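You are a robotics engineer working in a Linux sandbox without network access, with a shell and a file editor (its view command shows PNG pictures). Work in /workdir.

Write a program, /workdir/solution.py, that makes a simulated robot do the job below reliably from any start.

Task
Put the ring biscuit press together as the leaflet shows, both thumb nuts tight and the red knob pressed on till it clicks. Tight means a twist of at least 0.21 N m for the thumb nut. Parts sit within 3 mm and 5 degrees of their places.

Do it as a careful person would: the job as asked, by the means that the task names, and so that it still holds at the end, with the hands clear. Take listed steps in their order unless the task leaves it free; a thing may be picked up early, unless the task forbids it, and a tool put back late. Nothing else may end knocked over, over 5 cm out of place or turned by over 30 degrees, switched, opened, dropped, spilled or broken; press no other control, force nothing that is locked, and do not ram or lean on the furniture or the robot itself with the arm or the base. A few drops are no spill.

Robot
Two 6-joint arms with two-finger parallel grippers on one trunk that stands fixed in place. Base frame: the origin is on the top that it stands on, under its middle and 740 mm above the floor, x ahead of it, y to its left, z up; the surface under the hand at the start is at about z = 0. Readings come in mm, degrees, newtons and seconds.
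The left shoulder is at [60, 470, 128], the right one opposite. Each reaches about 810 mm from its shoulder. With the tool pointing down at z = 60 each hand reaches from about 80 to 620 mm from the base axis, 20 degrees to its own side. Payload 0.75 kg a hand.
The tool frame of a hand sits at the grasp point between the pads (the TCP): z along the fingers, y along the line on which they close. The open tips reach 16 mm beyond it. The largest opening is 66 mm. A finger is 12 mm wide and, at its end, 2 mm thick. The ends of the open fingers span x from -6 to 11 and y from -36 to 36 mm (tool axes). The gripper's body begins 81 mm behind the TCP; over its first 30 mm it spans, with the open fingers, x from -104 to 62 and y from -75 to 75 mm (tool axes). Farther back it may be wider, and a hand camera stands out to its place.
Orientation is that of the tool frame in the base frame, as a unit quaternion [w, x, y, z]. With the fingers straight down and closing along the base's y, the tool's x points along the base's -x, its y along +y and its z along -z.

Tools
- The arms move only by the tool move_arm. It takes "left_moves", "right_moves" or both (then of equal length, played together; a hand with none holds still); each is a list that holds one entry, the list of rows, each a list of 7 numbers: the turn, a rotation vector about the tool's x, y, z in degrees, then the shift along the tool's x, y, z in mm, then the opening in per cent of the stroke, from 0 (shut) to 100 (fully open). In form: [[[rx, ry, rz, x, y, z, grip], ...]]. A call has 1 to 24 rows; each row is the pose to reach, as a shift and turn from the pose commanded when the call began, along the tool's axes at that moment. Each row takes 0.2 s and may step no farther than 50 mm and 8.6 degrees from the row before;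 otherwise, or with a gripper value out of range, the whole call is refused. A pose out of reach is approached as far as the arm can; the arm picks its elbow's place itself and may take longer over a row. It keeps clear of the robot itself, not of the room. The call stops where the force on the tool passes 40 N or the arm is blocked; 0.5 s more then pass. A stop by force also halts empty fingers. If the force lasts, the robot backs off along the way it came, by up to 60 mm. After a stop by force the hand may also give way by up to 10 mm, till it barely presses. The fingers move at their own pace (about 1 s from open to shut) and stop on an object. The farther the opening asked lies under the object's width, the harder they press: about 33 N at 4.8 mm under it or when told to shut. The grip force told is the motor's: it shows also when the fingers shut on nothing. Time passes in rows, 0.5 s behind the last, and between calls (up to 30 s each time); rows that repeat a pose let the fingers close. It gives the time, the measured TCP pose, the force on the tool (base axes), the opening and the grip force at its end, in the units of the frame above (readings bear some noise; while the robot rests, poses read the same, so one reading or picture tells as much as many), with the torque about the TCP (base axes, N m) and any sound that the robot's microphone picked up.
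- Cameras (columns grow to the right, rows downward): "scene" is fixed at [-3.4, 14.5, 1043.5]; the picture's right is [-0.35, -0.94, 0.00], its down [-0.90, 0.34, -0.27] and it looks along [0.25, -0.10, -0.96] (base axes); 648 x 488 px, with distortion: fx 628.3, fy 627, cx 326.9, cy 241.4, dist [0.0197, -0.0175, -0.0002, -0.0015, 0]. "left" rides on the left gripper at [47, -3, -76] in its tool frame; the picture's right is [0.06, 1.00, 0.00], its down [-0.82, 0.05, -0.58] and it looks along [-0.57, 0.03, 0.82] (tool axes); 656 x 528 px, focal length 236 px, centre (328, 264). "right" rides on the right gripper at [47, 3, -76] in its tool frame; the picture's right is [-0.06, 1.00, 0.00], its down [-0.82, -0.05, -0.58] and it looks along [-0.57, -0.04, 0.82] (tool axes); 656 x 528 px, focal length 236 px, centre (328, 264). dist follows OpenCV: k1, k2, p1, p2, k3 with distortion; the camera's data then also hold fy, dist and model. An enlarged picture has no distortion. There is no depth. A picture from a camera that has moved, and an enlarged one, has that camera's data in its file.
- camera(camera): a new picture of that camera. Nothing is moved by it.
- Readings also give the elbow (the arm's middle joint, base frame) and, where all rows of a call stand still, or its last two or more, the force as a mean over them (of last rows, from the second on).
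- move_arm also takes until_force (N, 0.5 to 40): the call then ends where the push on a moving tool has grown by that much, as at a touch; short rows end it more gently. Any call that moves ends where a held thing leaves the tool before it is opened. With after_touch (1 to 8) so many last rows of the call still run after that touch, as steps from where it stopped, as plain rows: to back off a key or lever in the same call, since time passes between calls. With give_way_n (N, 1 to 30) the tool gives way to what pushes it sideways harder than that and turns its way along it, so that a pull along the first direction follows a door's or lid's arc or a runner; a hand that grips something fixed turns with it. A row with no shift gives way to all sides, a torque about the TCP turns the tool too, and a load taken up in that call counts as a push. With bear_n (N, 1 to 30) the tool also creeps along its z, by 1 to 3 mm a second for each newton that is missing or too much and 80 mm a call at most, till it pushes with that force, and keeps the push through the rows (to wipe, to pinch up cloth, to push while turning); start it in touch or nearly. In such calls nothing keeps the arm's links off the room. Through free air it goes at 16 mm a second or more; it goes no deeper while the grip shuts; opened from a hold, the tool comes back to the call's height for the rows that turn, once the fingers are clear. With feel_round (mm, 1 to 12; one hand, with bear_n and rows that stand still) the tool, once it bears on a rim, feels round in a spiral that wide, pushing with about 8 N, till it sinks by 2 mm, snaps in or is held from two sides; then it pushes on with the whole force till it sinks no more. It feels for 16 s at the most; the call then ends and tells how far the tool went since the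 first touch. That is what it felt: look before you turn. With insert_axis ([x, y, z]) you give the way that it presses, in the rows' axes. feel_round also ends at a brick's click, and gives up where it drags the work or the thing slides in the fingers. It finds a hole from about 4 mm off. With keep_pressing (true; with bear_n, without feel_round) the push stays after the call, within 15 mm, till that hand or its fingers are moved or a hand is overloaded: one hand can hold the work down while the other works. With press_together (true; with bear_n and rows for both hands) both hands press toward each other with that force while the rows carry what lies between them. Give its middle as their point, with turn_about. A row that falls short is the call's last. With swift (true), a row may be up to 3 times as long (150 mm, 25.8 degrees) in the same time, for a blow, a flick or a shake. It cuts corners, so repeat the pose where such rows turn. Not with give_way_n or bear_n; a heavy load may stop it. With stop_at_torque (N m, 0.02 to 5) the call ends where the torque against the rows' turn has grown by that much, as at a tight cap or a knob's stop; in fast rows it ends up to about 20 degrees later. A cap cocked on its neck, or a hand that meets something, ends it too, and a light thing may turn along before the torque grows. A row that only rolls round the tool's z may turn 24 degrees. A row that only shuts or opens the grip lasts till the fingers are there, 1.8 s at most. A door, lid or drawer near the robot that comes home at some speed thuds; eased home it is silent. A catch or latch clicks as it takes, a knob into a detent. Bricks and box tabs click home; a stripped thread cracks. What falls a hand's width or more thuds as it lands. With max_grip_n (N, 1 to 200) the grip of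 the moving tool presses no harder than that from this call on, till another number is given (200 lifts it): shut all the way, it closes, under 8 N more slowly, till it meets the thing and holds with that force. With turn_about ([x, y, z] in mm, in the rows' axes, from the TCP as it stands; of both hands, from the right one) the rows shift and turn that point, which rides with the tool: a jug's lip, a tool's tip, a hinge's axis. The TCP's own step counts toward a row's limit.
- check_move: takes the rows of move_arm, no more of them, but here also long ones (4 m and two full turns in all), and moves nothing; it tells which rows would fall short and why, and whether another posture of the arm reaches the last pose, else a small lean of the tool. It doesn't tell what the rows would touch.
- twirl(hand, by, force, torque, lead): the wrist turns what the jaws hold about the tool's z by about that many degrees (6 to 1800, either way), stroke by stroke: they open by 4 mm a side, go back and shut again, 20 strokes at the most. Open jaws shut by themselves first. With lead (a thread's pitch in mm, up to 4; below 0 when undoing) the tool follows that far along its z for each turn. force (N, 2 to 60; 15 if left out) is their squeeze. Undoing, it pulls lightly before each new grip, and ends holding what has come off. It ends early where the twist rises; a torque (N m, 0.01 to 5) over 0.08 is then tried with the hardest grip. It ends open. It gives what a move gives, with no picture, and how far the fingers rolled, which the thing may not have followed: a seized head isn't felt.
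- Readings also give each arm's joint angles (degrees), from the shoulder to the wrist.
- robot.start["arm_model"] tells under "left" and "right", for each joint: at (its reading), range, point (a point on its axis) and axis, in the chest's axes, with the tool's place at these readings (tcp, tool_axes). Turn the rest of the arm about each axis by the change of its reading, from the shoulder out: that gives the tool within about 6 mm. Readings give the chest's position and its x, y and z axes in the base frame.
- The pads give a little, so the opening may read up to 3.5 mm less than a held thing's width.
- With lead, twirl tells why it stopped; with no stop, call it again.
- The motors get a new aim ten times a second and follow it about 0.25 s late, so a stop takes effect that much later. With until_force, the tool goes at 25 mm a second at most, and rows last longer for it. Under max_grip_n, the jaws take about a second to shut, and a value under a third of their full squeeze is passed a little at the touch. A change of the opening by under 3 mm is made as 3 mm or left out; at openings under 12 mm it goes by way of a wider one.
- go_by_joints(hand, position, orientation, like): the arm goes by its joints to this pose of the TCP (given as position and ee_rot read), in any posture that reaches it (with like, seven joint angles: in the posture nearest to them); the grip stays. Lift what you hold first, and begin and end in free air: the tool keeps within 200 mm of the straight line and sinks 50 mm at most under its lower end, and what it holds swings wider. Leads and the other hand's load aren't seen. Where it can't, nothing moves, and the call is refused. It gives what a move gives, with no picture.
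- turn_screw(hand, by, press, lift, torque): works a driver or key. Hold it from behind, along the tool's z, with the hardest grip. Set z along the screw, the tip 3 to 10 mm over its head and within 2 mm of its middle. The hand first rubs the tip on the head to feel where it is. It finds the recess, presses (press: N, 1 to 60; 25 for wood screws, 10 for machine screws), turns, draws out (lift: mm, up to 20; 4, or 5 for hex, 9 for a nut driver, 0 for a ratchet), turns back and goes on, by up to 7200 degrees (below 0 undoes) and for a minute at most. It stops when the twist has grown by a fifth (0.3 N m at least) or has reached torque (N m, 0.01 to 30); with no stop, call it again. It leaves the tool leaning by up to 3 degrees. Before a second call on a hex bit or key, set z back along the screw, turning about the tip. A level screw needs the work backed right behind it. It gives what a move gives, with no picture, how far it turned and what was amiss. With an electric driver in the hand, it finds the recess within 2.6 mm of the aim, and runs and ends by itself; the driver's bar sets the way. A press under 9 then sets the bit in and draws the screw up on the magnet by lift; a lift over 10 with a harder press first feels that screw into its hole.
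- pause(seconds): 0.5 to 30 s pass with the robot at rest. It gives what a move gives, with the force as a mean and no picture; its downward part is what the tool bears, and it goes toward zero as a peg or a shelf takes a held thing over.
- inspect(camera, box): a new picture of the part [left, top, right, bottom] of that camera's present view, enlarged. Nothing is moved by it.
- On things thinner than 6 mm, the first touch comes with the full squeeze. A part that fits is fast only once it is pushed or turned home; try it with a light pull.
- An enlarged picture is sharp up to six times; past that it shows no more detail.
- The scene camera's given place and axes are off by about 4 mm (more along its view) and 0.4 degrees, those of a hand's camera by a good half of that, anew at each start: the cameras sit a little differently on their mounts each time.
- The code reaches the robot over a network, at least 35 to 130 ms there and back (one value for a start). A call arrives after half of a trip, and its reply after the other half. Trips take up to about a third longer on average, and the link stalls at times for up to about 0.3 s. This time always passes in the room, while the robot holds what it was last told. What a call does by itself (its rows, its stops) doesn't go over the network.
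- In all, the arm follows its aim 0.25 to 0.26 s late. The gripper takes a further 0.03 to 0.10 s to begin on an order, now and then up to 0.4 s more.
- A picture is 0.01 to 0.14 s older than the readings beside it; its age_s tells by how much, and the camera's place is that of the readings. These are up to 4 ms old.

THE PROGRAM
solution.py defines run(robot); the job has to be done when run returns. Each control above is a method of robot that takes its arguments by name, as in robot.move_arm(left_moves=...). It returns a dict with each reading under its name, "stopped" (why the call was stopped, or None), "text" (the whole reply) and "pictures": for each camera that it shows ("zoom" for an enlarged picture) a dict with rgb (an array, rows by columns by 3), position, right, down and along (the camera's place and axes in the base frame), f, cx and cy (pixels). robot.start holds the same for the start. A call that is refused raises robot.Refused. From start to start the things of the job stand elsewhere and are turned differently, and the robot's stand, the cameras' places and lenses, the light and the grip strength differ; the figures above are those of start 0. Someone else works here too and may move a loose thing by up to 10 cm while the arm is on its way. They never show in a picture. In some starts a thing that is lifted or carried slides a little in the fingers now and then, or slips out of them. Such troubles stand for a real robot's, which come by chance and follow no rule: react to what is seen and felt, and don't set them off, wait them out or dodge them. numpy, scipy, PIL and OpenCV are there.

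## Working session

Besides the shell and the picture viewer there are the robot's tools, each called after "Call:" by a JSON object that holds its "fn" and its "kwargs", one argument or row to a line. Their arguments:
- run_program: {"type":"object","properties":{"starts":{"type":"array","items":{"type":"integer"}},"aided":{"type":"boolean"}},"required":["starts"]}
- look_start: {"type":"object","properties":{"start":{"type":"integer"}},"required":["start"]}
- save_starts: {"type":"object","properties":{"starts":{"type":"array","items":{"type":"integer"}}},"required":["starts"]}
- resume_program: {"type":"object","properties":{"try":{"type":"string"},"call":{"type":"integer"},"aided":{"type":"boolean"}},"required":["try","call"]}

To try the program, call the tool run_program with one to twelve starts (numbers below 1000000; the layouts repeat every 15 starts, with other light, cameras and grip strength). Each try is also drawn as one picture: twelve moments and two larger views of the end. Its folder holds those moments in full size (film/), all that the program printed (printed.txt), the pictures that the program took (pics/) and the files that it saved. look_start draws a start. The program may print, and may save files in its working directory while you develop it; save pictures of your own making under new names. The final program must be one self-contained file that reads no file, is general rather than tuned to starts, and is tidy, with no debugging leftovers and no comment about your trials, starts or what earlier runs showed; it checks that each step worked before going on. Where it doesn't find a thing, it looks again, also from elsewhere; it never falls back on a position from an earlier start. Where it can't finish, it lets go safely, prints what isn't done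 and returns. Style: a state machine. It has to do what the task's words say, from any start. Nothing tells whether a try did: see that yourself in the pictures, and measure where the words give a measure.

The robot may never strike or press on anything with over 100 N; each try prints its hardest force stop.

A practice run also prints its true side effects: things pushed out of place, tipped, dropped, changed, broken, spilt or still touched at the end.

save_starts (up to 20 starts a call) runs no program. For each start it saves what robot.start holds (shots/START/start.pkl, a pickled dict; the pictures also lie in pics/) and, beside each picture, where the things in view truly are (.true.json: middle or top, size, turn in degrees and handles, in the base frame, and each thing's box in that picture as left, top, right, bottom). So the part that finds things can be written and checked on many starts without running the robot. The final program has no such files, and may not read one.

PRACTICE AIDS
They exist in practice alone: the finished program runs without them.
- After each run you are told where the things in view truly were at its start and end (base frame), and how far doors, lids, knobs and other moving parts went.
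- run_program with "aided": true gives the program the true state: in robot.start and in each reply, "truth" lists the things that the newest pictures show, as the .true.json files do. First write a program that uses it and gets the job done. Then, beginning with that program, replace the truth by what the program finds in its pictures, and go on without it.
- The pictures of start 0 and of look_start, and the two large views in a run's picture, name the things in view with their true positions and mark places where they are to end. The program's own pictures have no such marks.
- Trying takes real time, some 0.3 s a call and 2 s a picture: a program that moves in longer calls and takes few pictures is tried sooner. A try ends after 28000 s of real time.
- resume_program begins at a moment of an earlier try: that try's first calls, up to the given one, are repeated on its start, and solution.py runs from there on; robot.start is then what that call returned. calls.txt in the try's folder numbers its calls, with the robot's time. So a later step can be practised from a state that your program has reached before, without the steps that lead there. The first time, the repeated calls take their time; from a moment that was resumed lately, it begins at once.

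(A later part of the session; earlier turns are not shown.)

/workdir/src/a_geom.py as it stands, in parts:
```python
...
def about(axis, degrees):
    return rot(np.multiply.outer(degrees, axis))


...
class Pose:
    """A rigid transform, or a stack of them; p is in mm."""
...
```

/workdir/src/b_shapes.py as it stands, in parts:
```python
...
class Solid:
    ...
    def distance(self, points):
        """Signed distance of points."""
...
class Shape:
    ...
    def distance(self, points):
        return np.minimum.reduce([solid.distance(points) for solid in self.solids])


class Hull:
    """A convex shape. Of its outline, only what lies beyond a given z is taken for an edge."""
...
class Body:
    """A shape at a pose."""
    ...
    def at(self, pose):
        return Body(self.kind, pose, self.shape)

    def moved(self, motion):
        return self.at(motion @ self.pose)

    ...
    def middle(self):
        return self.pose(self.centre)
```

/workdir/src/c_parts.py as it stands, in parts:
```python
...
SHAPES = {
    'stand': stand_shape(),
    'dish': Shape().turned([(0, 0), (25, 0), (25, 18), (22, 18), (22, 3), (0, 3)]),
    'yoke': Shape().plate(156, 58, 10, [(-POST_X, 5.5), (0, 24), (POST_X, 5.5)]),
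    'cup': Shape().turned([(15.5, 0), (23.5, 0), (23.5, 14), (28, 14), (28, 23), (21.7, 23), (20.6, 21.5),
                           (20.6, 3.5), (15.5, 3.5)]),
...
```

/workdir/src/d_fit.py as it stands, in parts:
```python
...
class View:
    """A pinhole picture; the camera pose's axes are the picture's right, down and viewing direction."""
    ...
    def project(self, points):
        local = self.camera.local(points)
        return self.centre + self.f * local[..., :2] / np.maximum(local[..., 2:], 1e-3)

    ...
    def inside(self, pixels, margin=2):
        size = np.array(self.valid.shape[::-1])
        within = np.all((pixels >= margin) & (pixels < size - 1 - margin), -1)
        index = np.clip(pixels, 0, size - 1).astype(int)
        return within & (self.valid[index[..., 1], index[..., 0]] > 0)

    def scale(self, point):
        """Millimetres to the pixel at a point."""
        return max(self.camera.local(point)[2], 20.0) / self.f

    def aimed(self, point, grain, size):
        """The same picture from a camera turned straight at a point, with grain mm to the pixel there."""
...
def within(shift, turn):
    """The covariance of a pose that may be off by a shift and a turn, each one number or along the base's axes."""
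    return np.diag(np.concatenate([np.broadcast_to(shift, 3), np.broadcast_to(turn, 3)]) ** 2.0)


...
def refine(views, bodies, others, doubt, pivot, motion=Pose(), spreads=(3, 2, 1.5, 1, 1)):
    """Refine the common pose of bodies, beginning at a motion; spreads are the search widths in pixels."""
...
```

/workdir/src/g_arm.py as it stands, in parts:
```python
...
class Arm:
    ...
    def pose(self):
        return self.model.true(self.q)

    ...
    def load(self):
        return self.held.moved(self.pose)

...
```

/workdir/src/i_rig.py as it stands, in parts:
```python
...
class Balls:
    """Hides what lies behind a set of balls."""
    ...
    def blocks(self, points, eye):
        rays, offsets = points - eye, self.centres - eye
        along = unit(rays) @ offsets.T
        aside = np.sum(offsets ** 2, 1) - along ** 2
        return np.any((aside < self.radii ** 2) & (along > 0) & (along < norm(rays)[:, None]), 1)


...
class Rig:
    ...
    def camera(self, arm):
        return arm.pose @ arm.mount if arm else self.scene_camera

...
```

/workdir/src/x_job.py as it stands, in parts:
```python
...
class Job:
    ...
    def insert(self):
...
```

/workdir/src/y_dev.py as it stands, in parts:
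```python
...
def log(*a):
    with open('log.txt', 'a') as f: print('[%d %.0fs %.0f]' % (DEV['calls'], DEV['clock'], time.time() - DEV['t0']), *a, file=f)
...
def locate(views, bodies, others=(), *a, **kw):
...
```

Call:
{"fn": "run_program", "kwargs": {
  "starts": [19,20,21,23,24,25,26,28],
  "aided": true
}}

```text
start 19: the program ran to its end; ended at 27 s after 21 calls; force stops 0; side effects: none; picture: runs/018_start19/film.png
truly, at the start (base frame, mm): press stand middle [257.0, -30.0, 100.0], turned -90.0 degrees; catch dish middle [193.0, -214.0, 17.0], turned -93.0 degrees; wide yoke middle [152.0, 243.0, 13.0], turned -55.0 degrees; die cup middle [188.0, -294.0, 20.0], turned -93.0 degrees; ring die middle [184.0, -363.0, 23.0], turned -93.0 degrees; dough barrel middle [279.0, -470.0, 21.0], turned 174.0 degrees; plunger middle [350.0, -282.0, 72.0], turned 137.0 degrees; spacer sleeve middle [328.0, 329.0, 51.0], turned -88.0 degrees; spacer sleeve middle [331.0, 269.0, 51.0], turned -88.0 degrees; narrow bridge middle [266.0, 266.0, 14.0], turned -88.0 degrees; thumb nut middle [375.0, 244.0, 12.0], turned 167.0 degrees; thumb nut middle [305.0, 133.0, 11.0], turned 147.0 degrees; palm knob middle [370.0, -373.0, 19.0], turned 39.0 degrees; peg board middle [257.0, 251.0, 14.0], turned -88.0 degrees; draining board middle [249.0, -287.0, 8.0], turned -93.0 degrees; tea towel middle [270.0, -578.0, 20.0], its own corners [[292.0, -493.0, 1.0], [215.0, -600.0, 1.0], [223.0, -662.0, 15.0], [360.0, -521.0, 1.0]], 23% lying open
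truly, at the end (base frame, mm): press stand middle [257.0, -30.0, 100.0], turned -90.0 degrees; catch dish middle [193.0, -214.0, 17.0], turned -93.0 degrees; wide yoke middle [152.0, 243.0, 13.0], turned -55.0 degrees; die cup middle [188.0, -294.0, 20.0], turned -93.0 degrees; ring die middle [184.0, -363.0, 23.0], turned -93.0 degrees; dough barrel middle [279.0, -470.0, 21.0], turned 174.0 degrees; plunger middle [350.0, -282.0, 72.0], turned 137.0 degrees; spacer sleeve middle [328.0, 329.0, 51.0], turned -88.0 degrees; spacer sleeve middle [331.0, 269.0, 51.0], turned -88.0 degrees; narrow bridge middle [266.0, 266.0, 14.0], turned -88.0 degrees; thumb nut middle [375.0, 244.0, 12.0], turned 167.0 degrees; thumb nut middle [305.0, 133.0, 11.0], turned 147.0 degrees; palm knob middle [370.0, -373.0, 19.0], turned 39.0 degrees; peg board middle [257.0, 251.0, 14.0], turned -88.0 degrees; draining board middle [249.0, -287.0, 8.0], turned -93.0 degrees; press leaflet middle [528.0, 6.0, 133.0], turned -90.0 degrees

start 20: the program ran to its end; ended at 28 s after 21 calls; force stops 0; side effects: none; picture: runs/018_start20/film.png
truly, at the start (base frame, mm): press stand middle [307.0, 62.0, 100.0], turned -89.0 degrees; catch dish middle [153.0, -106.0, 9.0], turned 97.0 degrees; wide yoke middle [285.0, 370.0, 13.0], turned 53.0 degrees; die cup middle [247.0, -190.0, 20.0], turned -90.0 degrees; ring die middle [247.0, -260.0, 23.0], turned -90.0 degrees; dough barrel middle [324.0, -109.0, 52.0], turned 140.0 degrees; plunger middle [310.0, -203.0, 72.0], turned 23.0 degrees; spacer sleeve middle [391.0, 387.0, 51.0], turned -101.0 degrees; spacer sleeve middle [379.0, 329.0, 51.0], turned -101.0 degrees; narrow bridge middle [247.0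, 238.0, 14.0], turned 172.0 degrees; thumb nut middle [375.0, 278.0, 16.0], turned 79.0 degrees; thumb nut middle [353.0, 227.0, 16.0], turned 79.0 degrees; palm knob middle [457.0, -177.0, 21.0], turned -97.0 degrees; draining board middle [307.0, -180.0, 8.0], turned -90.0 degrees; press leaflet middle [581.0, 89.0, 133.0], turned -89.0 degrees; peg board middle [303.0, 328.0, 14.0], turned -101.0 degrees
truly, at the end (base frame, mm): press stand middle [307.0, 62.0, 100.0], turned -89.0 degrees; catch dish middle [153.0, -106.0, 9.0], turned 97.0 degrees; wide yoke middle [285.0, 370.0, 13.0], turned 53.0 degrees; die cup middle [247.0, -190.0, 20.0], turned -90.0 degrees; ring die middle [247.0, -260.0, 23.0], turned -90.0 degrees; dough barrel middle [324.0, -109.0, 52.0], turned 140.0 degrees; plunger middle [310.0, -203.0, 72.0], turned 23.0 degrees; spacer sleeve middle [391.0, 387.0, 51.0], turned -101.0 degrees; spacer sleeve middle [379.0, 329.0, 51.0], turned -101.0 degrees; narrow bridge middle [247.0, 238.0, 14.0], turned 172.0 degrees; thumb nut middle [375.0, 278.0, 16.0], turned 79.0 degrees; thumb nut middle [353.0, 227.0, 16.0], turned 79.0 degrees; palm knob middle [457.0, -177.0, 21.0], turned -97.0 degrees; draining board middle [307.0, -180.0, 8.0], turned -90.0 degrees; peg board middle [303.0, 328.0, 14.0], turned -101.0 degrees; press leaflet middle [581.0, 89.0, 133.0], turned -89.0 degrees

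start 21: the program ran to its end; ended at 26 s after 18 calls; force stops 0; side effects: none; picture: runs/018_start21/film.png
truly, at the start (base frame, mm): press stand middle [307.0, 70.0, 100.0], turned -90.0 degrees; catch dish middle [247.0, -110.0, 17.0], turned -90.0 degrees; wide yoke middle [199.0, 231.0, 12.0], turned 164.0 degrees; die cup middle [247.0, -190.0, 20.0], turned -90.0 degrees; ring die middle [233.0, -316.0, 15.0], turned 4.0 degrees; dough barrel middle [398.0, -101.0, 52.0], turned -63.0 degrees; plunger middle [410.0, -193.0, 72.0], turned -171.0 degrees; spacer sleeve middle [382.0, 395.0, 51.0], turned -90.0 degrees; spacer sleeve middle [382.0, 335.0, 51.0], turned -90.0 degrees; narrow bridge middle [267.0, 444.0, 13.0], turned 70.0 degrees; thumb nut middle [245.0, 335.0, 16.0], turned 81.0 degrees; thumb nut middle [375.0, 230.0, 16.0], turned 90.0 degrees; palm knob middle [337.0, -180.0, 24.0], turned 90.0 degrees; draining board middle [307.0, -180.0, 8.0], turned -90.0 degrees; peg board middle [307.0, 320.0, 14.0], turned -90.0 degrees; press leaflet middle [576.0, 48.0, 133.0], turned -89.0 degrees
truly, at the end (base frame, mm): press stand middle [307.0, 70.0, 100.0], turned -90.0 degrees; catch dish middle [247.0, -110.0, 17.0], turned -90.0 degrees; wide yoke middle [199.0, 231.0, 12.0], turned 164.0 degrees; die cup middle [247.0, -190.0, 20.0], turned -90.0 degrees; ring die middle [233.0, -316.0, 15.0], turned 4.0 degrees; dough barrel middle [398.0, -101.0, 52.0], turned -63.0 degrees; plunger middle [410.0, -193.0, 72.0], turned -171.0 degrees; spacer sleeve middle [382.0, 395.0, 51.0], turned -90.0 degrees; spacer sleeve middle [382.0, 335.0, 51.0], turned -90.0 degrees; narrow bridge middle [267.0,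 444.0, 13.0], turned 70.0 degrees; thumb nut middle [245.0, 335.0, 16.0], turned 81.0 degrees; thumb nut middle [375.0, 230.0, 16.0], turned 90.0 degrees; palm knob middle [337.0, -180.0, 24.0], turned 90.0 degrees; draining board middle [307.0, -180.0, 8.0], turned -90.0 degrees; peg board middle [307.0, 320.0, 14.0], turned -90.0 degrees; press leaflet middle [576.0, 48.0, 133.0], turned -89.0 degrees

start 23: the program ran to its end; ended at 27 s after 21 calls; force stops 0; side effects: none; picture: runs/018_start23/film.png
truly, at the start (base frame, mm): press stand middle [394.0, 24.0, 100.0], turned -85.0 degrees; catch dish middle [297.0, -160.0, 17.0], turned -90.0 degrees; wide yoke middle [242.0, 372.0, 12.0], turned 144.0 degrees; die cup middle [297.0, -240.0, 20.0], turned -90.0 degrees; ring die middle [297.0, -310.0, 23.0], turned -90.0 degrees; dough barrel middle [404.0, -147.0, 52.0], turned 4.0 degrees; plunger middle [560.0, -286.0, 12.0], turned -89.0 degrees; spacer sleeve middle [430.0, 352.0, 51.0], turned -91.0 degrees; spacer sleeve middle [429.0, 292.0, 51.0], turned -91.0 degrees; narrow bridge middle [237.0, 264.0, 13.0], turned 8.0 degrees; thumb nut middle [249.0, 184.0, 16.0], turned 60.0 degrees; thumb nut middle [474.0, 197.0, 11.0], turned -49.0 degrees; palm knob middle [436.0, -218.0, 24.0], turned -30.0 degrees; draining board middle [357.0, -230.0, 8.0], turned -90.0 degrees; peg board middle [354.0, 278.0, 14.0], turned -91.0 degrees; press leaflet middle [628.0, 59.0, 133.0], turned -90.0 degrees
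truly, at the end (base frame, mm): press stand middle [394.0, 24.0, 100.0], turned -85.0 degrees; catch dish middle [297.0, -160.0, 17.0], turned -90.0 degrees; wide yoke middle [242.0, 372.0, 12.0], turned 144.0 degrees; die cup middle [297.0, -240.0, 20.0], turned -90.0 degrees; ring die middle [297.0, -310.0, 23.0], turned -90.0 degrees; dough barrel middle [404.0, -147.0, 52.0], turned 4.0 degrees; plunger middle [560.0, -286.0, 12.0], turned -89.0 degrees; spacer sleeve middle [430.0, 352.0, 51.0], turned -91.0 degrees; spacer sleeve middle [429.0, 292.0, 51.0], turned -91.0 degrees; narrow bridge middle [237.0, 264.0, 13.0], turned 8.0 degrees; thumb nut middle [249.0, 184.0, 16.0], turned 60.0 degrees; thumb nut middle [474.0, 197.0, 11.0], turned -49.0 degrees; palm knob middle [436.0, -218.0, 24.0], turned -30.0 degrees; draining board middle [357.0, -230.0, 8.0], turned -90.0 degrees; peg board middle [354.0, 278.0, 14.0], turned -91.0 degrees; press leaflet middle [628.0, 59.0, 133.0], turned -90.0 degrees

start 24: the program ran to its end; ended at 29 s after 19 calls; force stops 0; side effects: none; picture: runs/018_start24/film.png
truly, at the start (base frame, mm): press stand middle [395.0, 12.0, 100.0], turned -109.0 degrees; catch dish middle [290.0, -166.0, 17.0], turned -88.0 degrees; wide yoke middle [252.0, 346.0, 13.0], turned 44.0 degrees; die cup middle [293.0, -245.0, 20.0], turned -88.0 degrees; ring die middle [296.0, -315.0, 23.0], turned -88.0 degrees; dough barrel middle [509.0, -221.0, 20.0], turned 77.0 degrees; plunger middle [362.0, -171.0, 72.0], turned 177.0 degrees; spacer sleeve middle [432.0, 345.0, 51.0], turned -90.0 degrees; spacer sleeve middle [432.0, 285.0, 51.0], turned -90.0 degrees; narrow bridge middle [367.0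, 285.0, 14.0], turned -90.0 degrees; thumb nut middle [342.0, 162.0, 16.0], turned 126.0 degrees; thumb nut middle [475.0, 223.0, 12.0], turned 173.0 degrees; palm knob middle [363.0, -312.0, 24.0], turned 9.0 degrees; peg board middle [357.0, 270.0, 14.0], turned -90.0 degrees; draining board middle [352.0, -233.0, 8.0], turned -88.0 degrees; press leaflet middle [631.0, 22.0, 133.0], turned -89.0 degrees
truly, at the end (base frame, mm): press stand middle [395.0, 12.0, 100.0], turned -109.0 degrees; catch dish middle [290.0, -166.0, 17.0], turned -88.0 degrees; wide yoke middle [252.0, 346.0, 13.0], turned 44.0 degrees; die cup middle [293.0, -245.0, 20.0], turned -88.0 degrees; ring die middle [296.0, -315.0, 23.0], turned -88.0 degrees; dough barrel middle [509.0, -221.0, 20.0], turned 77.0 degrees; plunger middle [362.0, -171.0, 72.0], turned 177.0 degrees; spacer sleeve middle [432.0, 345.0, 51.0], turned -90.0 degrees; spacer sleeve middle [432.0, 285.0, 51.0], turned -90.0 degrees; narrow bridge middle [367.0, 285.0, 14.0], turned -90.0 degrees; thumb nut middle [342.0, 162.0, 16.0], turned 126.0 degrees; thumb nut middle [475.0, 223.0, 12.0], turned 173.0 degrees; palm knob middle [363.0, -312.0, 24.0], turned 9.0 degrees; draining board middle [352.0, -233.0, 8.0], turned -88.0 degrees; peg board middle [357.0, 270.0, 14.0], turned -90.0 degrees; tea towel middle [370.0, -527.0, 22.0], its own corners [[392.0, -442.0, 1.0], [315.0, -550.0, 1.0], [323.0, -612.0, 15.0], [460.0, -471.0, 1.0]], 23% lying open

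start 25: the program ran to its end; ended at 27 s after 21 calls; force stops 0; side effects: none; picture: runs/018_start25/film.png
truly, at the start (base frame, mm): press stand middle [317.0, 51.0, 100.0], turned -91.0 degrees; catch dish middle [243.0, -109.0, 17.0], turned -91.0 degrees; wide yoke middle [213.0, 355.0, 13.0], turned -93.0 degrees; die cup middle [241.0, -189.0, 20.0], turned -91.0 degrees; ring die middle [238.0, -298.0, 21.0], turned 179.0 degrees; dough barrel middle [323.0, -131.0, 52.0], turned 139.0 degrees; plunger middle [507.0, -201.0, 12.0], turned 80.0 degrees; spacer sleeve middle [359.0, 406.0, 51.0], turned -93.0 degrees; spacer sleeve middle [355.0, 346.0, 51.0], turned -93.0 degrees; narrow bridge middle [290.0, 350.0, 14.0], turned -93.0 degrees; thumb nut middle [271.0, 238.0, 16.0], turned -41.0 degrees; thumb nut middle [398.0, 226.0, 14.0], turned -91.0 degrees; palm knob middle [429.0, -63.0, 16.0], turned -25.0 degrees; draining board middle [301.0, -181.0, 8.0], turned -91.0 degrees; press leaflet middle [579.0, 84.0, 133.0], turned -89.0 degrees; peg board middle [280.0, 336.0, 14.0], turned -93.0 degrees
truly, at the end (base frame, mm): press stand middle [317.0, 51.0, 100.0], turned -91.0 degrees; catch dish middle [243.0, -109.0, 17.0], turned -91.0 degrees; wide yoke middle [213.0, 355.0, 13.0], turned -93.0 degrees; die cup middle [241.0, -189.0, 20.0], turned -91.0 degrees; ring die middle [238.0, -298.0, 21.0], turned 179.0 degrees; dough barrel middle [323.0, -131.0, 52.0], turned 139.0 degrees; plunger middle [507.0, -201.0, 12.0], turned 80.0 degrees; spacer sleeve middle [359.0, 406.0, 51.0], turned -93.0 degrees; spacer sleeve middle [355.0, 346.0, 51.0], turned -93.0 degrees; narrow bridge middle [290.0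, 350.0, 14.0], turned -93.0 degrees; thumb nut middle [271.0, 238.0, 16.0], turned -41.0 degrees; thumb nut middle [398.0, 226.0, 14.0], turned -91.0 degrees; palm knob middle [429.0, -63.0, 16.0], turned -25.0 degrees; draining board middle [301.0, -181.0, 8.0], turned -91.0 degrees; peg board middle [280.0, 336.0, 14.0], turned -93.0 degrees; press leaflet middle [579.0, 84.0, 133.0], turned -89.0 degrees

start 26: the program ran to its end; ended at 29 s after 19 calls; force stops 0; side effects: none; picture: runs/018_start26/film.png
truly, at the start (base frame, mm): press stand middle [261.0, 42.0, 100.0], turned -85.0 degrees; catch dish middle [197.0, -160.0, 17.0], turned -90.0 degrees; wide yoke middle [159.0, 249.0, 13.0], turned -124.0 degrees; die cup middle [197.0, -240.0, 20.0], turned -90.0 degrees; ring die middle [185.0, -351.0, 20.0], turned -49.0 degrees; dough barrel middle [354.0, -197.0, 52.0], turned 10.0 degrees; plunger middle [315.0, -136.0, 72.0], turned 20.0 degrees; spacer sleeve middle [332.0, 345.0, 51.0], turned -90.0 degrees; spacer sleeve middle [332.0, 285.0, 51.0], turned -90.0 degrees; narrow bridge middle [269.0, 386.0, 13.0], turned -91.0 degrees; thumb nut middle [376.0, 191.0, 11.0], turned 104.0 degrees; thumb nut middle [377.0, 361.0, 9.0], turned -130.0 degrees; palm knob middle [267.0, -321.0, 24.0], turned 124.0 degrees; press leaflet middle [527.0, 20.0, 133.0], turned -90.0 degrees; draining board middle [257.0, -230.0, 8.0], turned -90.0 degrees; peg board middle [257.0, 270.0, 14.0], turned -90.0 degrees
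truly, at the end (base frame, mm): press stand middle [261.0, 42.0, 100.0], turned -85.0 degrees; catch dish middle [197.0, -160.0, 17.0], turned -90.0 degrees; wide yoke middle [159.0, 249.0, 13.0], turned -124.0 degrees; die cup middle [197.0, -240.0, 20.0], turned -90.0 degrees; ring die middle [185.0, -351.0, 20.0], turned -49.0 degrees; dough barrel middle [354.0, -197.0, 52.0], turned 10.0 degrees; plunger middle [315.0, -136.0, 72.0], turned 20.0 degrees; spacer sleeve middle [332.0, 345.0, 51.0], turned -90.0 degrees; spacer sleeve middle [332.0, 285.0, 51.0], turned -90.0 degrees; narrow bridge middle [269.0, 386.0, 13.0], turned -91.0 degrees; thumb nut middle [376.0, 191.0, 11.0], turned 104.0 degrees; thumb nut middle [377.0, 361.0, 9.0], turned -130.0 degrees; palm knob middle [267.0, -321.0, 24.0], turned 124.0 degrees; draining board middle [257.0, -230.0, 8.0], turned -90.0 degrees; peg board middle [257.0, 270.0, 14.0], turned -90.0 degrees; press leaflet middle [527.0, 20.0, 133.0], turned -90.0 degrees

start 28: the program ran to its end; ended at 26 s after 16 calls; force stops 0; side effects: none; picture: runs/018_start28/film.png
truly, at the start (base frame, mm): press stand middle [358.0, 72.0, 100.0], turned 161.0 degrees; catch dish middle [153.0, -101.0, 9.0], turned 39.0 degrees; wide yoke middle [239.0, 416.0, 13.0], turned -81.0 degrees; die cup middle [247.0, -190.0, 20.0], turned -90.0 degrees; ring die middle [240.0, -315.0, 15.0], turned 45.0 degrees; dough barrel middle [465.0, -71.0, 42.0], turned -149.0 degrees; plunger middle [408.0, -180.0, 72.0], turned -108.0 degrees; spacer sleeve middle [379.0, 394.0, 51.0], turned -91.0 degrees; spacer sleeve middle [378.0, 334.0, 51.0], turned -91.0 degrees; narrow bridge middle [322.0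, 308.0, 14.0], turned -87.0 degrees; thumb nut middle [233.0, 223.0, 16.0], turned 51.0 degrees; thumb nut middle [407.0, 280.0, 16.0], turned 46.0 degrees; palm knob middle [411.0, -284.0, 24.0], turned 70.0 degrees; draining board middle [307.0, -180.0, 8.0], turned -90.0 degrees; press leaflet middle [578.0, 70.0, 133.0], turned -90.0 degrees; peg board middle [303.0, 320.0, 14.0], turned -91.0 degrees
truly, at the end (base frame, mm): press stand middle [358.0, 72.0, 100.0], turned 161.0 degrees; catch dish middle [153.0, -101.0, 9.0], turned 39.0 degrees; wide yoke middle [239.0, 416.0, 13.0], turned -81.0 degrees; die cup middle [247.0, -190.0, 20.0], turned -90.0 degrees; ring die middle [240.0, -315.0, 15.0], turned 45.0 degrees; dough barrel middle [465.0, -71.0, 42.0], turned -149.0 degrees; plunger middle [408.0, -180.0, 72.0], turned -108.0 degrees; spacer sleeve middle [379.0, 394.0, 51.0], turned -91.0 degrees; spacer sleeve middle [378.0, 334.0, 51.0], turned -91.0 degrees; narrow bridge middle [322.0, 308.0, 14.0], turned -87.0 degrees; thumb nut middle [233.0, 223.0, 16.0], turned 51.0 degrees; thumb nut middle [407.0, 280.0, 16.0], turned 46.0 degrees; palm knob middle [411.0, -284.0, 24.0], turned 70.0 degrees; draining board middle [307.0, -180.0, 8.0], turned -90.0 degrees; peg board middle [303.0, 320.0, 14.0], turned -91.0 degrees; press leaflet middle [578.0, 70.0, 133.0], turned -90.0 degrees
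```

```bash
cd /workdir; cat exp/off.py | head -30; cat > exp/sv.py <<'E'
import sys,glob,pickle,os
sys.path.insert(0,'/workdir/exp')
from off import *
DIRS=sorted(glob.glob('/workdir/runs/017_start*')+glob.glob('/workdir/runs/018_start*'))
def loadview(d,name):
    p=pickle.load(open(d+'/'+name+'.pkl','rb'))
    v=View(cv2.imdecode(p['jpg'],1),Pose(p['R'],p['p']),p['f'],p['c'],valid=cv2.imdecode(p['valid'],0))
    v.screens=[Body('finger',Pose(s[0],s[1]),Hull(s[2])) if len(s)==3 else Balls(*s) for s in p['screens']]
    return v
def truth(d): return pickle.load(open(d+'/truth.pkl','rb'))
E
python - <<'E'
import sys; sys.path.insert(0,'/workdir/exp')
from sv import *
rows=[]
for d in DIRS:
    v=loadview(d,'scene'); T=truth(d); row=[]
    print(d[-2:],v.camera.p.round(),v.rgb.shape,'%.2f'%v.scale([300,0,0]),{k:len(x) for k,x in T.items() if k and len(x)!=(2 if k in('nut','sleeve','board') else 1)},[k for k in SHAPES if k not in T])
    for k in ('dish','cup','die','barrel','plunger','knob','nut','sleeve','yoke','bridge'):
        for t in (T.get(k,[])+[None,None])[:2 if k=='nut' else 1]:
            if t is None: row.append(np.zeros((140,140,3),np.uint8)); continue
            s={'plunger':1.1,'barrel':0.85,'sleeve':0.8,'yoke':1.3,'bridge':1.3,'nut':0.4}.get(k,0.55)
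            row.append(v.aimed(np.array(t['centre']),s,140).rgb)
    rows.append(np.hstack(row))
cv2.imwrite('view/m.png',np.vstack(rows)[:,:,::-1])
E
```

```text
import sys,pickle,json,glob,time
G=globals()
for f in ['a_geom','b_shapes','c_parts','d_fit','e_kin','f_model','g_arm','h_plan','i_rig']: exec(open('/workdir/src/'+f+'.py').read(),G)
np.set_printoptions(precision=2,suppress=True,linewidth=170)
from scipy.spatial import cKDTree
def mkview(p): return plain_view(p,camera_pose(p))
def unbare(d):
    v=View(cv2.imdecode(d['jpg'],1),Pose(d['R'],d['p']),d['f'],d['c'],[Body('finger',Pose(s[0],s[1]),Hull(s[2])) if len(s)==3 else Balls(*s) for s in d['screens']]); v.tag=d['tag']; v.who=d['who']; return v
def loadfit(path):
    d=pickle.load(open(path,'rb')); mk=lambda B:[Body(k,Pose(R,p)) for k,R,p in B]
    return [unbare(v) for v in d['views']],mk(d['bodies']),mk(d['others']),Pose(*d['motion']),d
def draw(view,bodies,others=(),sc=1,gamma=0.7,crop=False):
    im=(255*(view.rgb[:,:,::-1]/255.)**gamma).astype(np.uint8)
    if not bodies: return im
    if crop:
        uv=view.outline(bodies,others)[1]
        if len(uv)==0: return im
        lo=np.maximum(uv.min(0)-12,0).astype(int); hi=(uv.max(0)+12).astype(int); im=im[lo[1]:hi[1],lo[0]:hi[0]]; sc=min(crop/im.shape[1],crop*0.8/im.shape[0])
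    else: lo=0
    im=cv2.resize(im,None,fx=sc,fy=sc,interpolation=cv2.INTER_CUBIC)
    P,uv,n=view.outline(bodies,others,step=8/sc)
    for u in (uv-lo+0.5)*sc-0.5: cv2.circle(im,(int(u[0]*16),int(u[1]*16)),13,(255,0,255),-1,cv2.LINE_AA,4)
    return im
def grid(ims,cols,path='/workdir/view/m.png'):
    H=max(i.shape[0] for i in ims);W=max(i.shape[1] for i in ims); rows=(len(ims)+cols-1)//cols
    M=np.zeros((rows*H,cols*W,3),np.uint8)
    for k,i in enumerate(ims): M[k//cols*H:k//cols*H+i.shape[0],k%cols*W:k%cols*W+i.shape[1]]=i
    cv2.imwrite(path,M)
def loadpic(path):
    p=json.load(open(path[:-4]+'.json')); p['rgb']=cv2.imread(path)[:,:,::-1].copy(); return p
15 [-297. -555.  665.] (965, 1280, 3) 0.78 {} ['leaflet']
16 [  22.  -53. 1024.] (966, 1409, 3) 0.77 {} ['leaflet']
17 [-262. -118. 1293.] (966, 1805, 3) 0.77 {} ['leaflet']
18 [-86.  14. 660.] (982, 1941, 3) 0.78 {} ['leaflet']
19 [-244.  398.  973.] (1306, 1732, 3) 0.76 {} []
20 [-140. -120. 1312.] (1336, 1772, 3) 0.77 {} []
21 [-540. 1002.  585.] (966, 1893, 3) 0.74 {} []
23 [  75.   86. 1117.] (1442, 1913, 3) 0.77 {} []
24 [ -48.    0. 1374.] (966, 1815, 3) 0.77 {} ['leaflet']
25 [ -83.  387. 1322.] (1393, 1846, 3) 0.76 {} []
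26 [-305. 1026. 1429.] (1443, 1281, 3) 0.75 {} []
28 [-229. -410.  781.] (965, 1280, 3) 0.78 {} []
```

View /workdir/view/m.png

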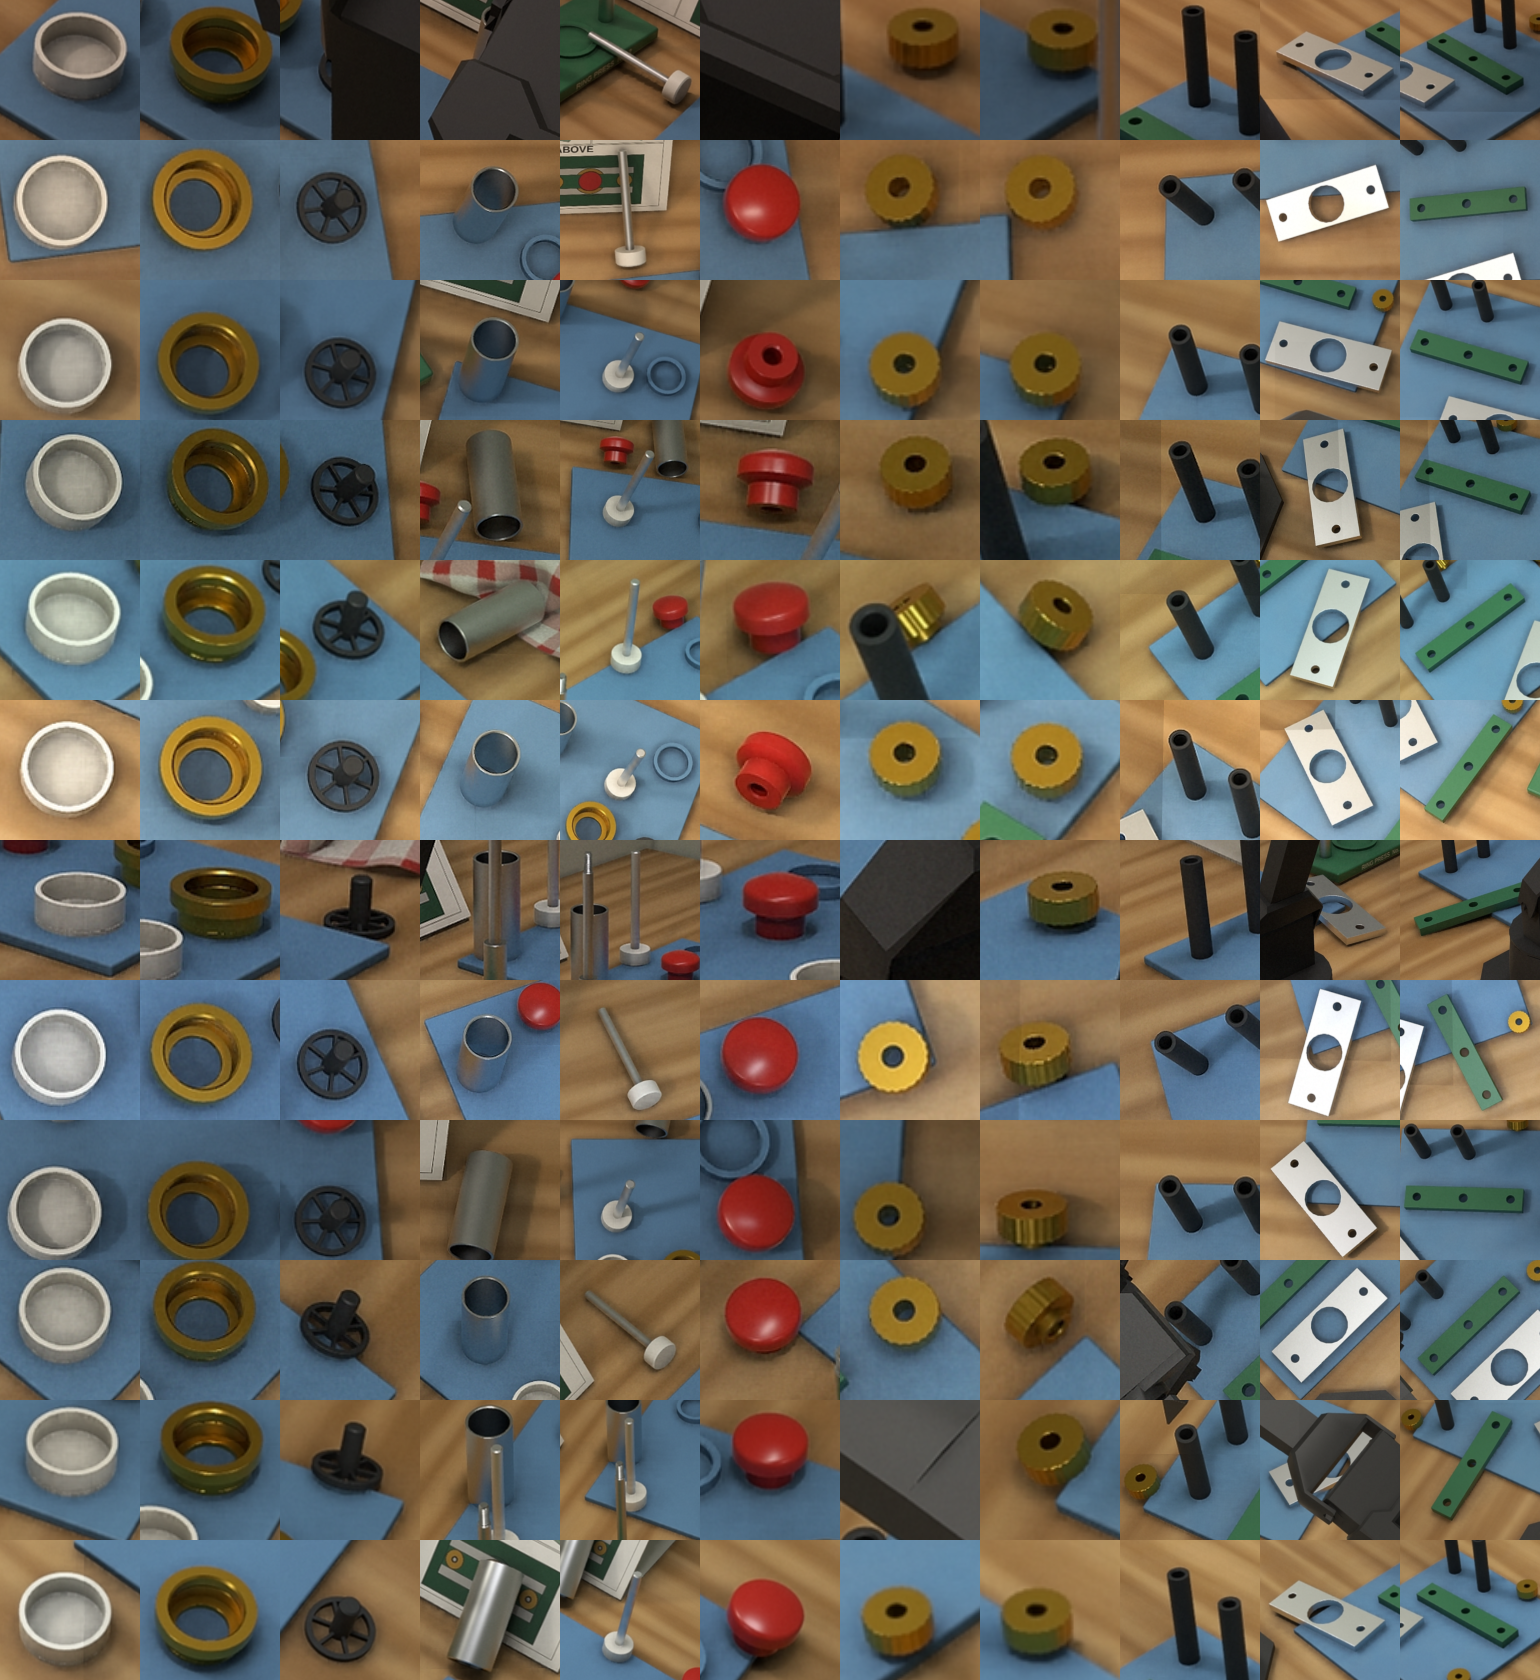

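```bash
cd /workdir; cat > exp/col.py <<'E'
import sys; sys.path.insert(0,'/workdir/exp')
from sv import *
rng=np.random.default_rng(0)
def inner(shape,n=400):
    P=rng.uniform(shape.low,shape.high,(40000,3)); P=P[shape.distance(P)<-0.8]; return P[:n]
def wood(v):
    L=np.log(v.rgb[::6,::6].reshape(-1,3)+8.); m=(L[:,0]-L[:,1]>0.1)&(L[:,1]-L[:,2]>0.25)&(L[:,1]>3.8); return np.median(L[m],0)
S={}
for d in DIRS:
  T=truth(d)
  for name in ('scene','left_b','right_b'):
    v=loadview(d,name); W=wood(v); L=np.log(cv2.GaussianBlur(v.rgb,(0,0),1)+8.)
    S.setdefault('W',[]).append(W[None])
    m=L[::9,::9].reshape(-1,3); m=m[(m[:,0]-m[:,1]>0.1)&(m[:,1]-m[:,2]>0.2)&(m[:,1]>3.5)]; S.setdefault('wood',[]).append(m[rng.integers(len(m),size=400)]-W)
    for k,ts in T.items():
      for t in ts:
        if k not in SHAPES or k=='leaflet' or t.get('tilt',0)>2: continue
        b=Body(k,Pose()); R=about(Z,t['yaw']); b=b.at(Pose(R,[*t['centre'][:2],0]) if k in('stand','board') else Pose(R,np.array(t['centre'])-R@b.centre))
        if not v.inside(v.project(b.middle)) or any(s.blocks(b.middle[None],v.camera.p)[0] for s in v.screens): continue
        if k in('stand','board'): f=refine([v],[b],(),within(6,1),b.middle,spreads=(8,5,3,2,1))
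        else: f=locate([v],[b],(),within((7,7,1),0.5))
        if f.score<0.5: continue
        b=b.moved(f.motion); P=inner(b.shape)
        for kk,Q in ((('head',P[P[:,2]<15]),('rod',P[P[:,2]>45])) if k=='plunger' else ((k,P[P[:,2]<19] if k=='stand' else P),)):
            u=v.project(b.pose(Q)); u=u[v.inside(u)].astype(int); S.setdefault(kk,[]).append(L[u[:,1],u[:,0]]-W)
pickle.dump(S,open('/tmp/col.pkl','wb'))
for k,x in S.items():
    n=len(x); x=np.vstack(x); c=np.stack([x[:,0]-x[:,1],x[:,2]-x[:,1],x[:,1]],1)
    print('%-8s'%k,n,*[np.percentile(c[:,i],[5,20,50,80,95]) for i in range(3)])
im=np.full((900,1100,3),255,np.uint8); cols=dict(wood=(150,150,200),dish=(200,200,200),yoke=(255,0,255),cup=(0,160,200),nut=(0,220,255),die=(0,0,0),sleeve=(60,60,60),barrel=(255,200,0),knob=(0,0,255),bridge=(0,200,0),stand=(0,120,0),board=(255,80,0),head=(160,160,160),rod=(120,0,120))
for k,c in cols.items():
    x=np.vstack(S[k]); x=x[rng.integers(len(x),size=2500)]
    for a,b in zip(x[:,0]-x[:,1],x[:,2]-x[:,1]): cv2.circle(im,(int(450+a*400),int(520-b*400)),1,c,-1)
for g in np.arange(-1.5,1.6,0.5):
    cv2.putText(im,'%.1f'%g,(int(450+g*400),890),0,0.5,(0,0,0)); cv2.putText(im,'%.1f'%g,(2,int(520-g*400)),0,0.5,(0,0,0))
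cv2.imwrite('/workdir/view/m.png',im)
E
time python exp/col.py
```

```text
W        36 [0.22 0.23 0.25 0.27 0.3 ] [-0.44 -0.43 -0.4  -0.37 -0.35] [4.61 4.69 4.78 4.9  5.03]
wood     36 [-0.06 -0.03 -0.01  0.02  0.04] [-0.08 -0.04  0.    0.04  0.1 ] [-0.53 -0.2  -0.01  0.12  0.23]
dish     27 [-0.27 -0.24 -0.22 -0.21 -0.19] [0.27 0.3  0.32 0.35 0.4 ] [-0.27 -0.02  0.25  0.49  0.64]
yoke     15 [-0.29 -0.26 -0.25 -0.23 -0.22] [0.32 0.35 0.37 0.4  0.41] [0.15 0.33 0.44 0.68 0.77]
cup      25 [-0.28 -0.18 -0.    0.02  0.12] [-0.83 -0.71 -0.58 -0.22  0.19] [-0.93 -0.55 -0.28  0.22  0.86]
sleeve   45 [-0.44 -0.38 -0.32 -0.25 -0.18] [0.29 0.36 0.43 0.48 0.52] [-1.53 -1.32 -1.16 -0.99 -0.76]
bridge   19 [-0.84 -0.79 -0.74 -0.63 -0.51] [0.05 0.06 0.08 0.15 0.24] [-0.69 -0.2  -0.09 -0.03  0.09]
nut      36 [-0.23 -0.07  0.    0.02  0.17] [-0.86 -0.73 -0.64 -0.4   0.22] [-0.82 -0.43 -0.25  0.05  0.59]
board    49 [-0.57 -0.55 -0.52 -0.45 -0.18] [0.09 0.44 0.57 0.59 0.6 ] [-0.89 -0.27 -0.02  0.1   0.32]
stand    26 [-0.82 -0.75 -0.66 -0.55 -0.19] [0.02 0.06 0.09 0.15 0.26] [-1.07 -0.34 -0.18 -0.03  0.1 ]
die      19 [-0.32 -0.28 -0.25 -0.23 -0.19] [0.31 0.35 0.38 0.42 0.45] [-1.4  -1.2  -0.89 -0.74 -0.57]
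barrel   19 [-0.59 -0.56 -0.38 -0.16 -0.04] [0.01 0.25 0.49 0.59 0.62] [-0.93 -0.55 -0.36 -0.24 -0.09]
knob     13 [0.36 0.74 0.96 1.03 1.08] [0.16 0.19 0.24 0.33 0.43] [-1.3  -1.08 -0.98 -0.73 -0.26]
head     20 [-0.29 -0.25 -0.23 -0.22 -0.2 ] [0.28 0.31 0.34 0.37 0.42] [-0.33 -0.01  0.25  0.45  0.52]
rod      20 [-0.45 -0.39 -0.28 -0.18 -0.11] [0.15 0.31 0.44 0.52 0.56] [-0.37 -0.26 -0.14  0.01  0.23]
real	1m35.030s
user	1m21.967s
sys	0m5.426s
```

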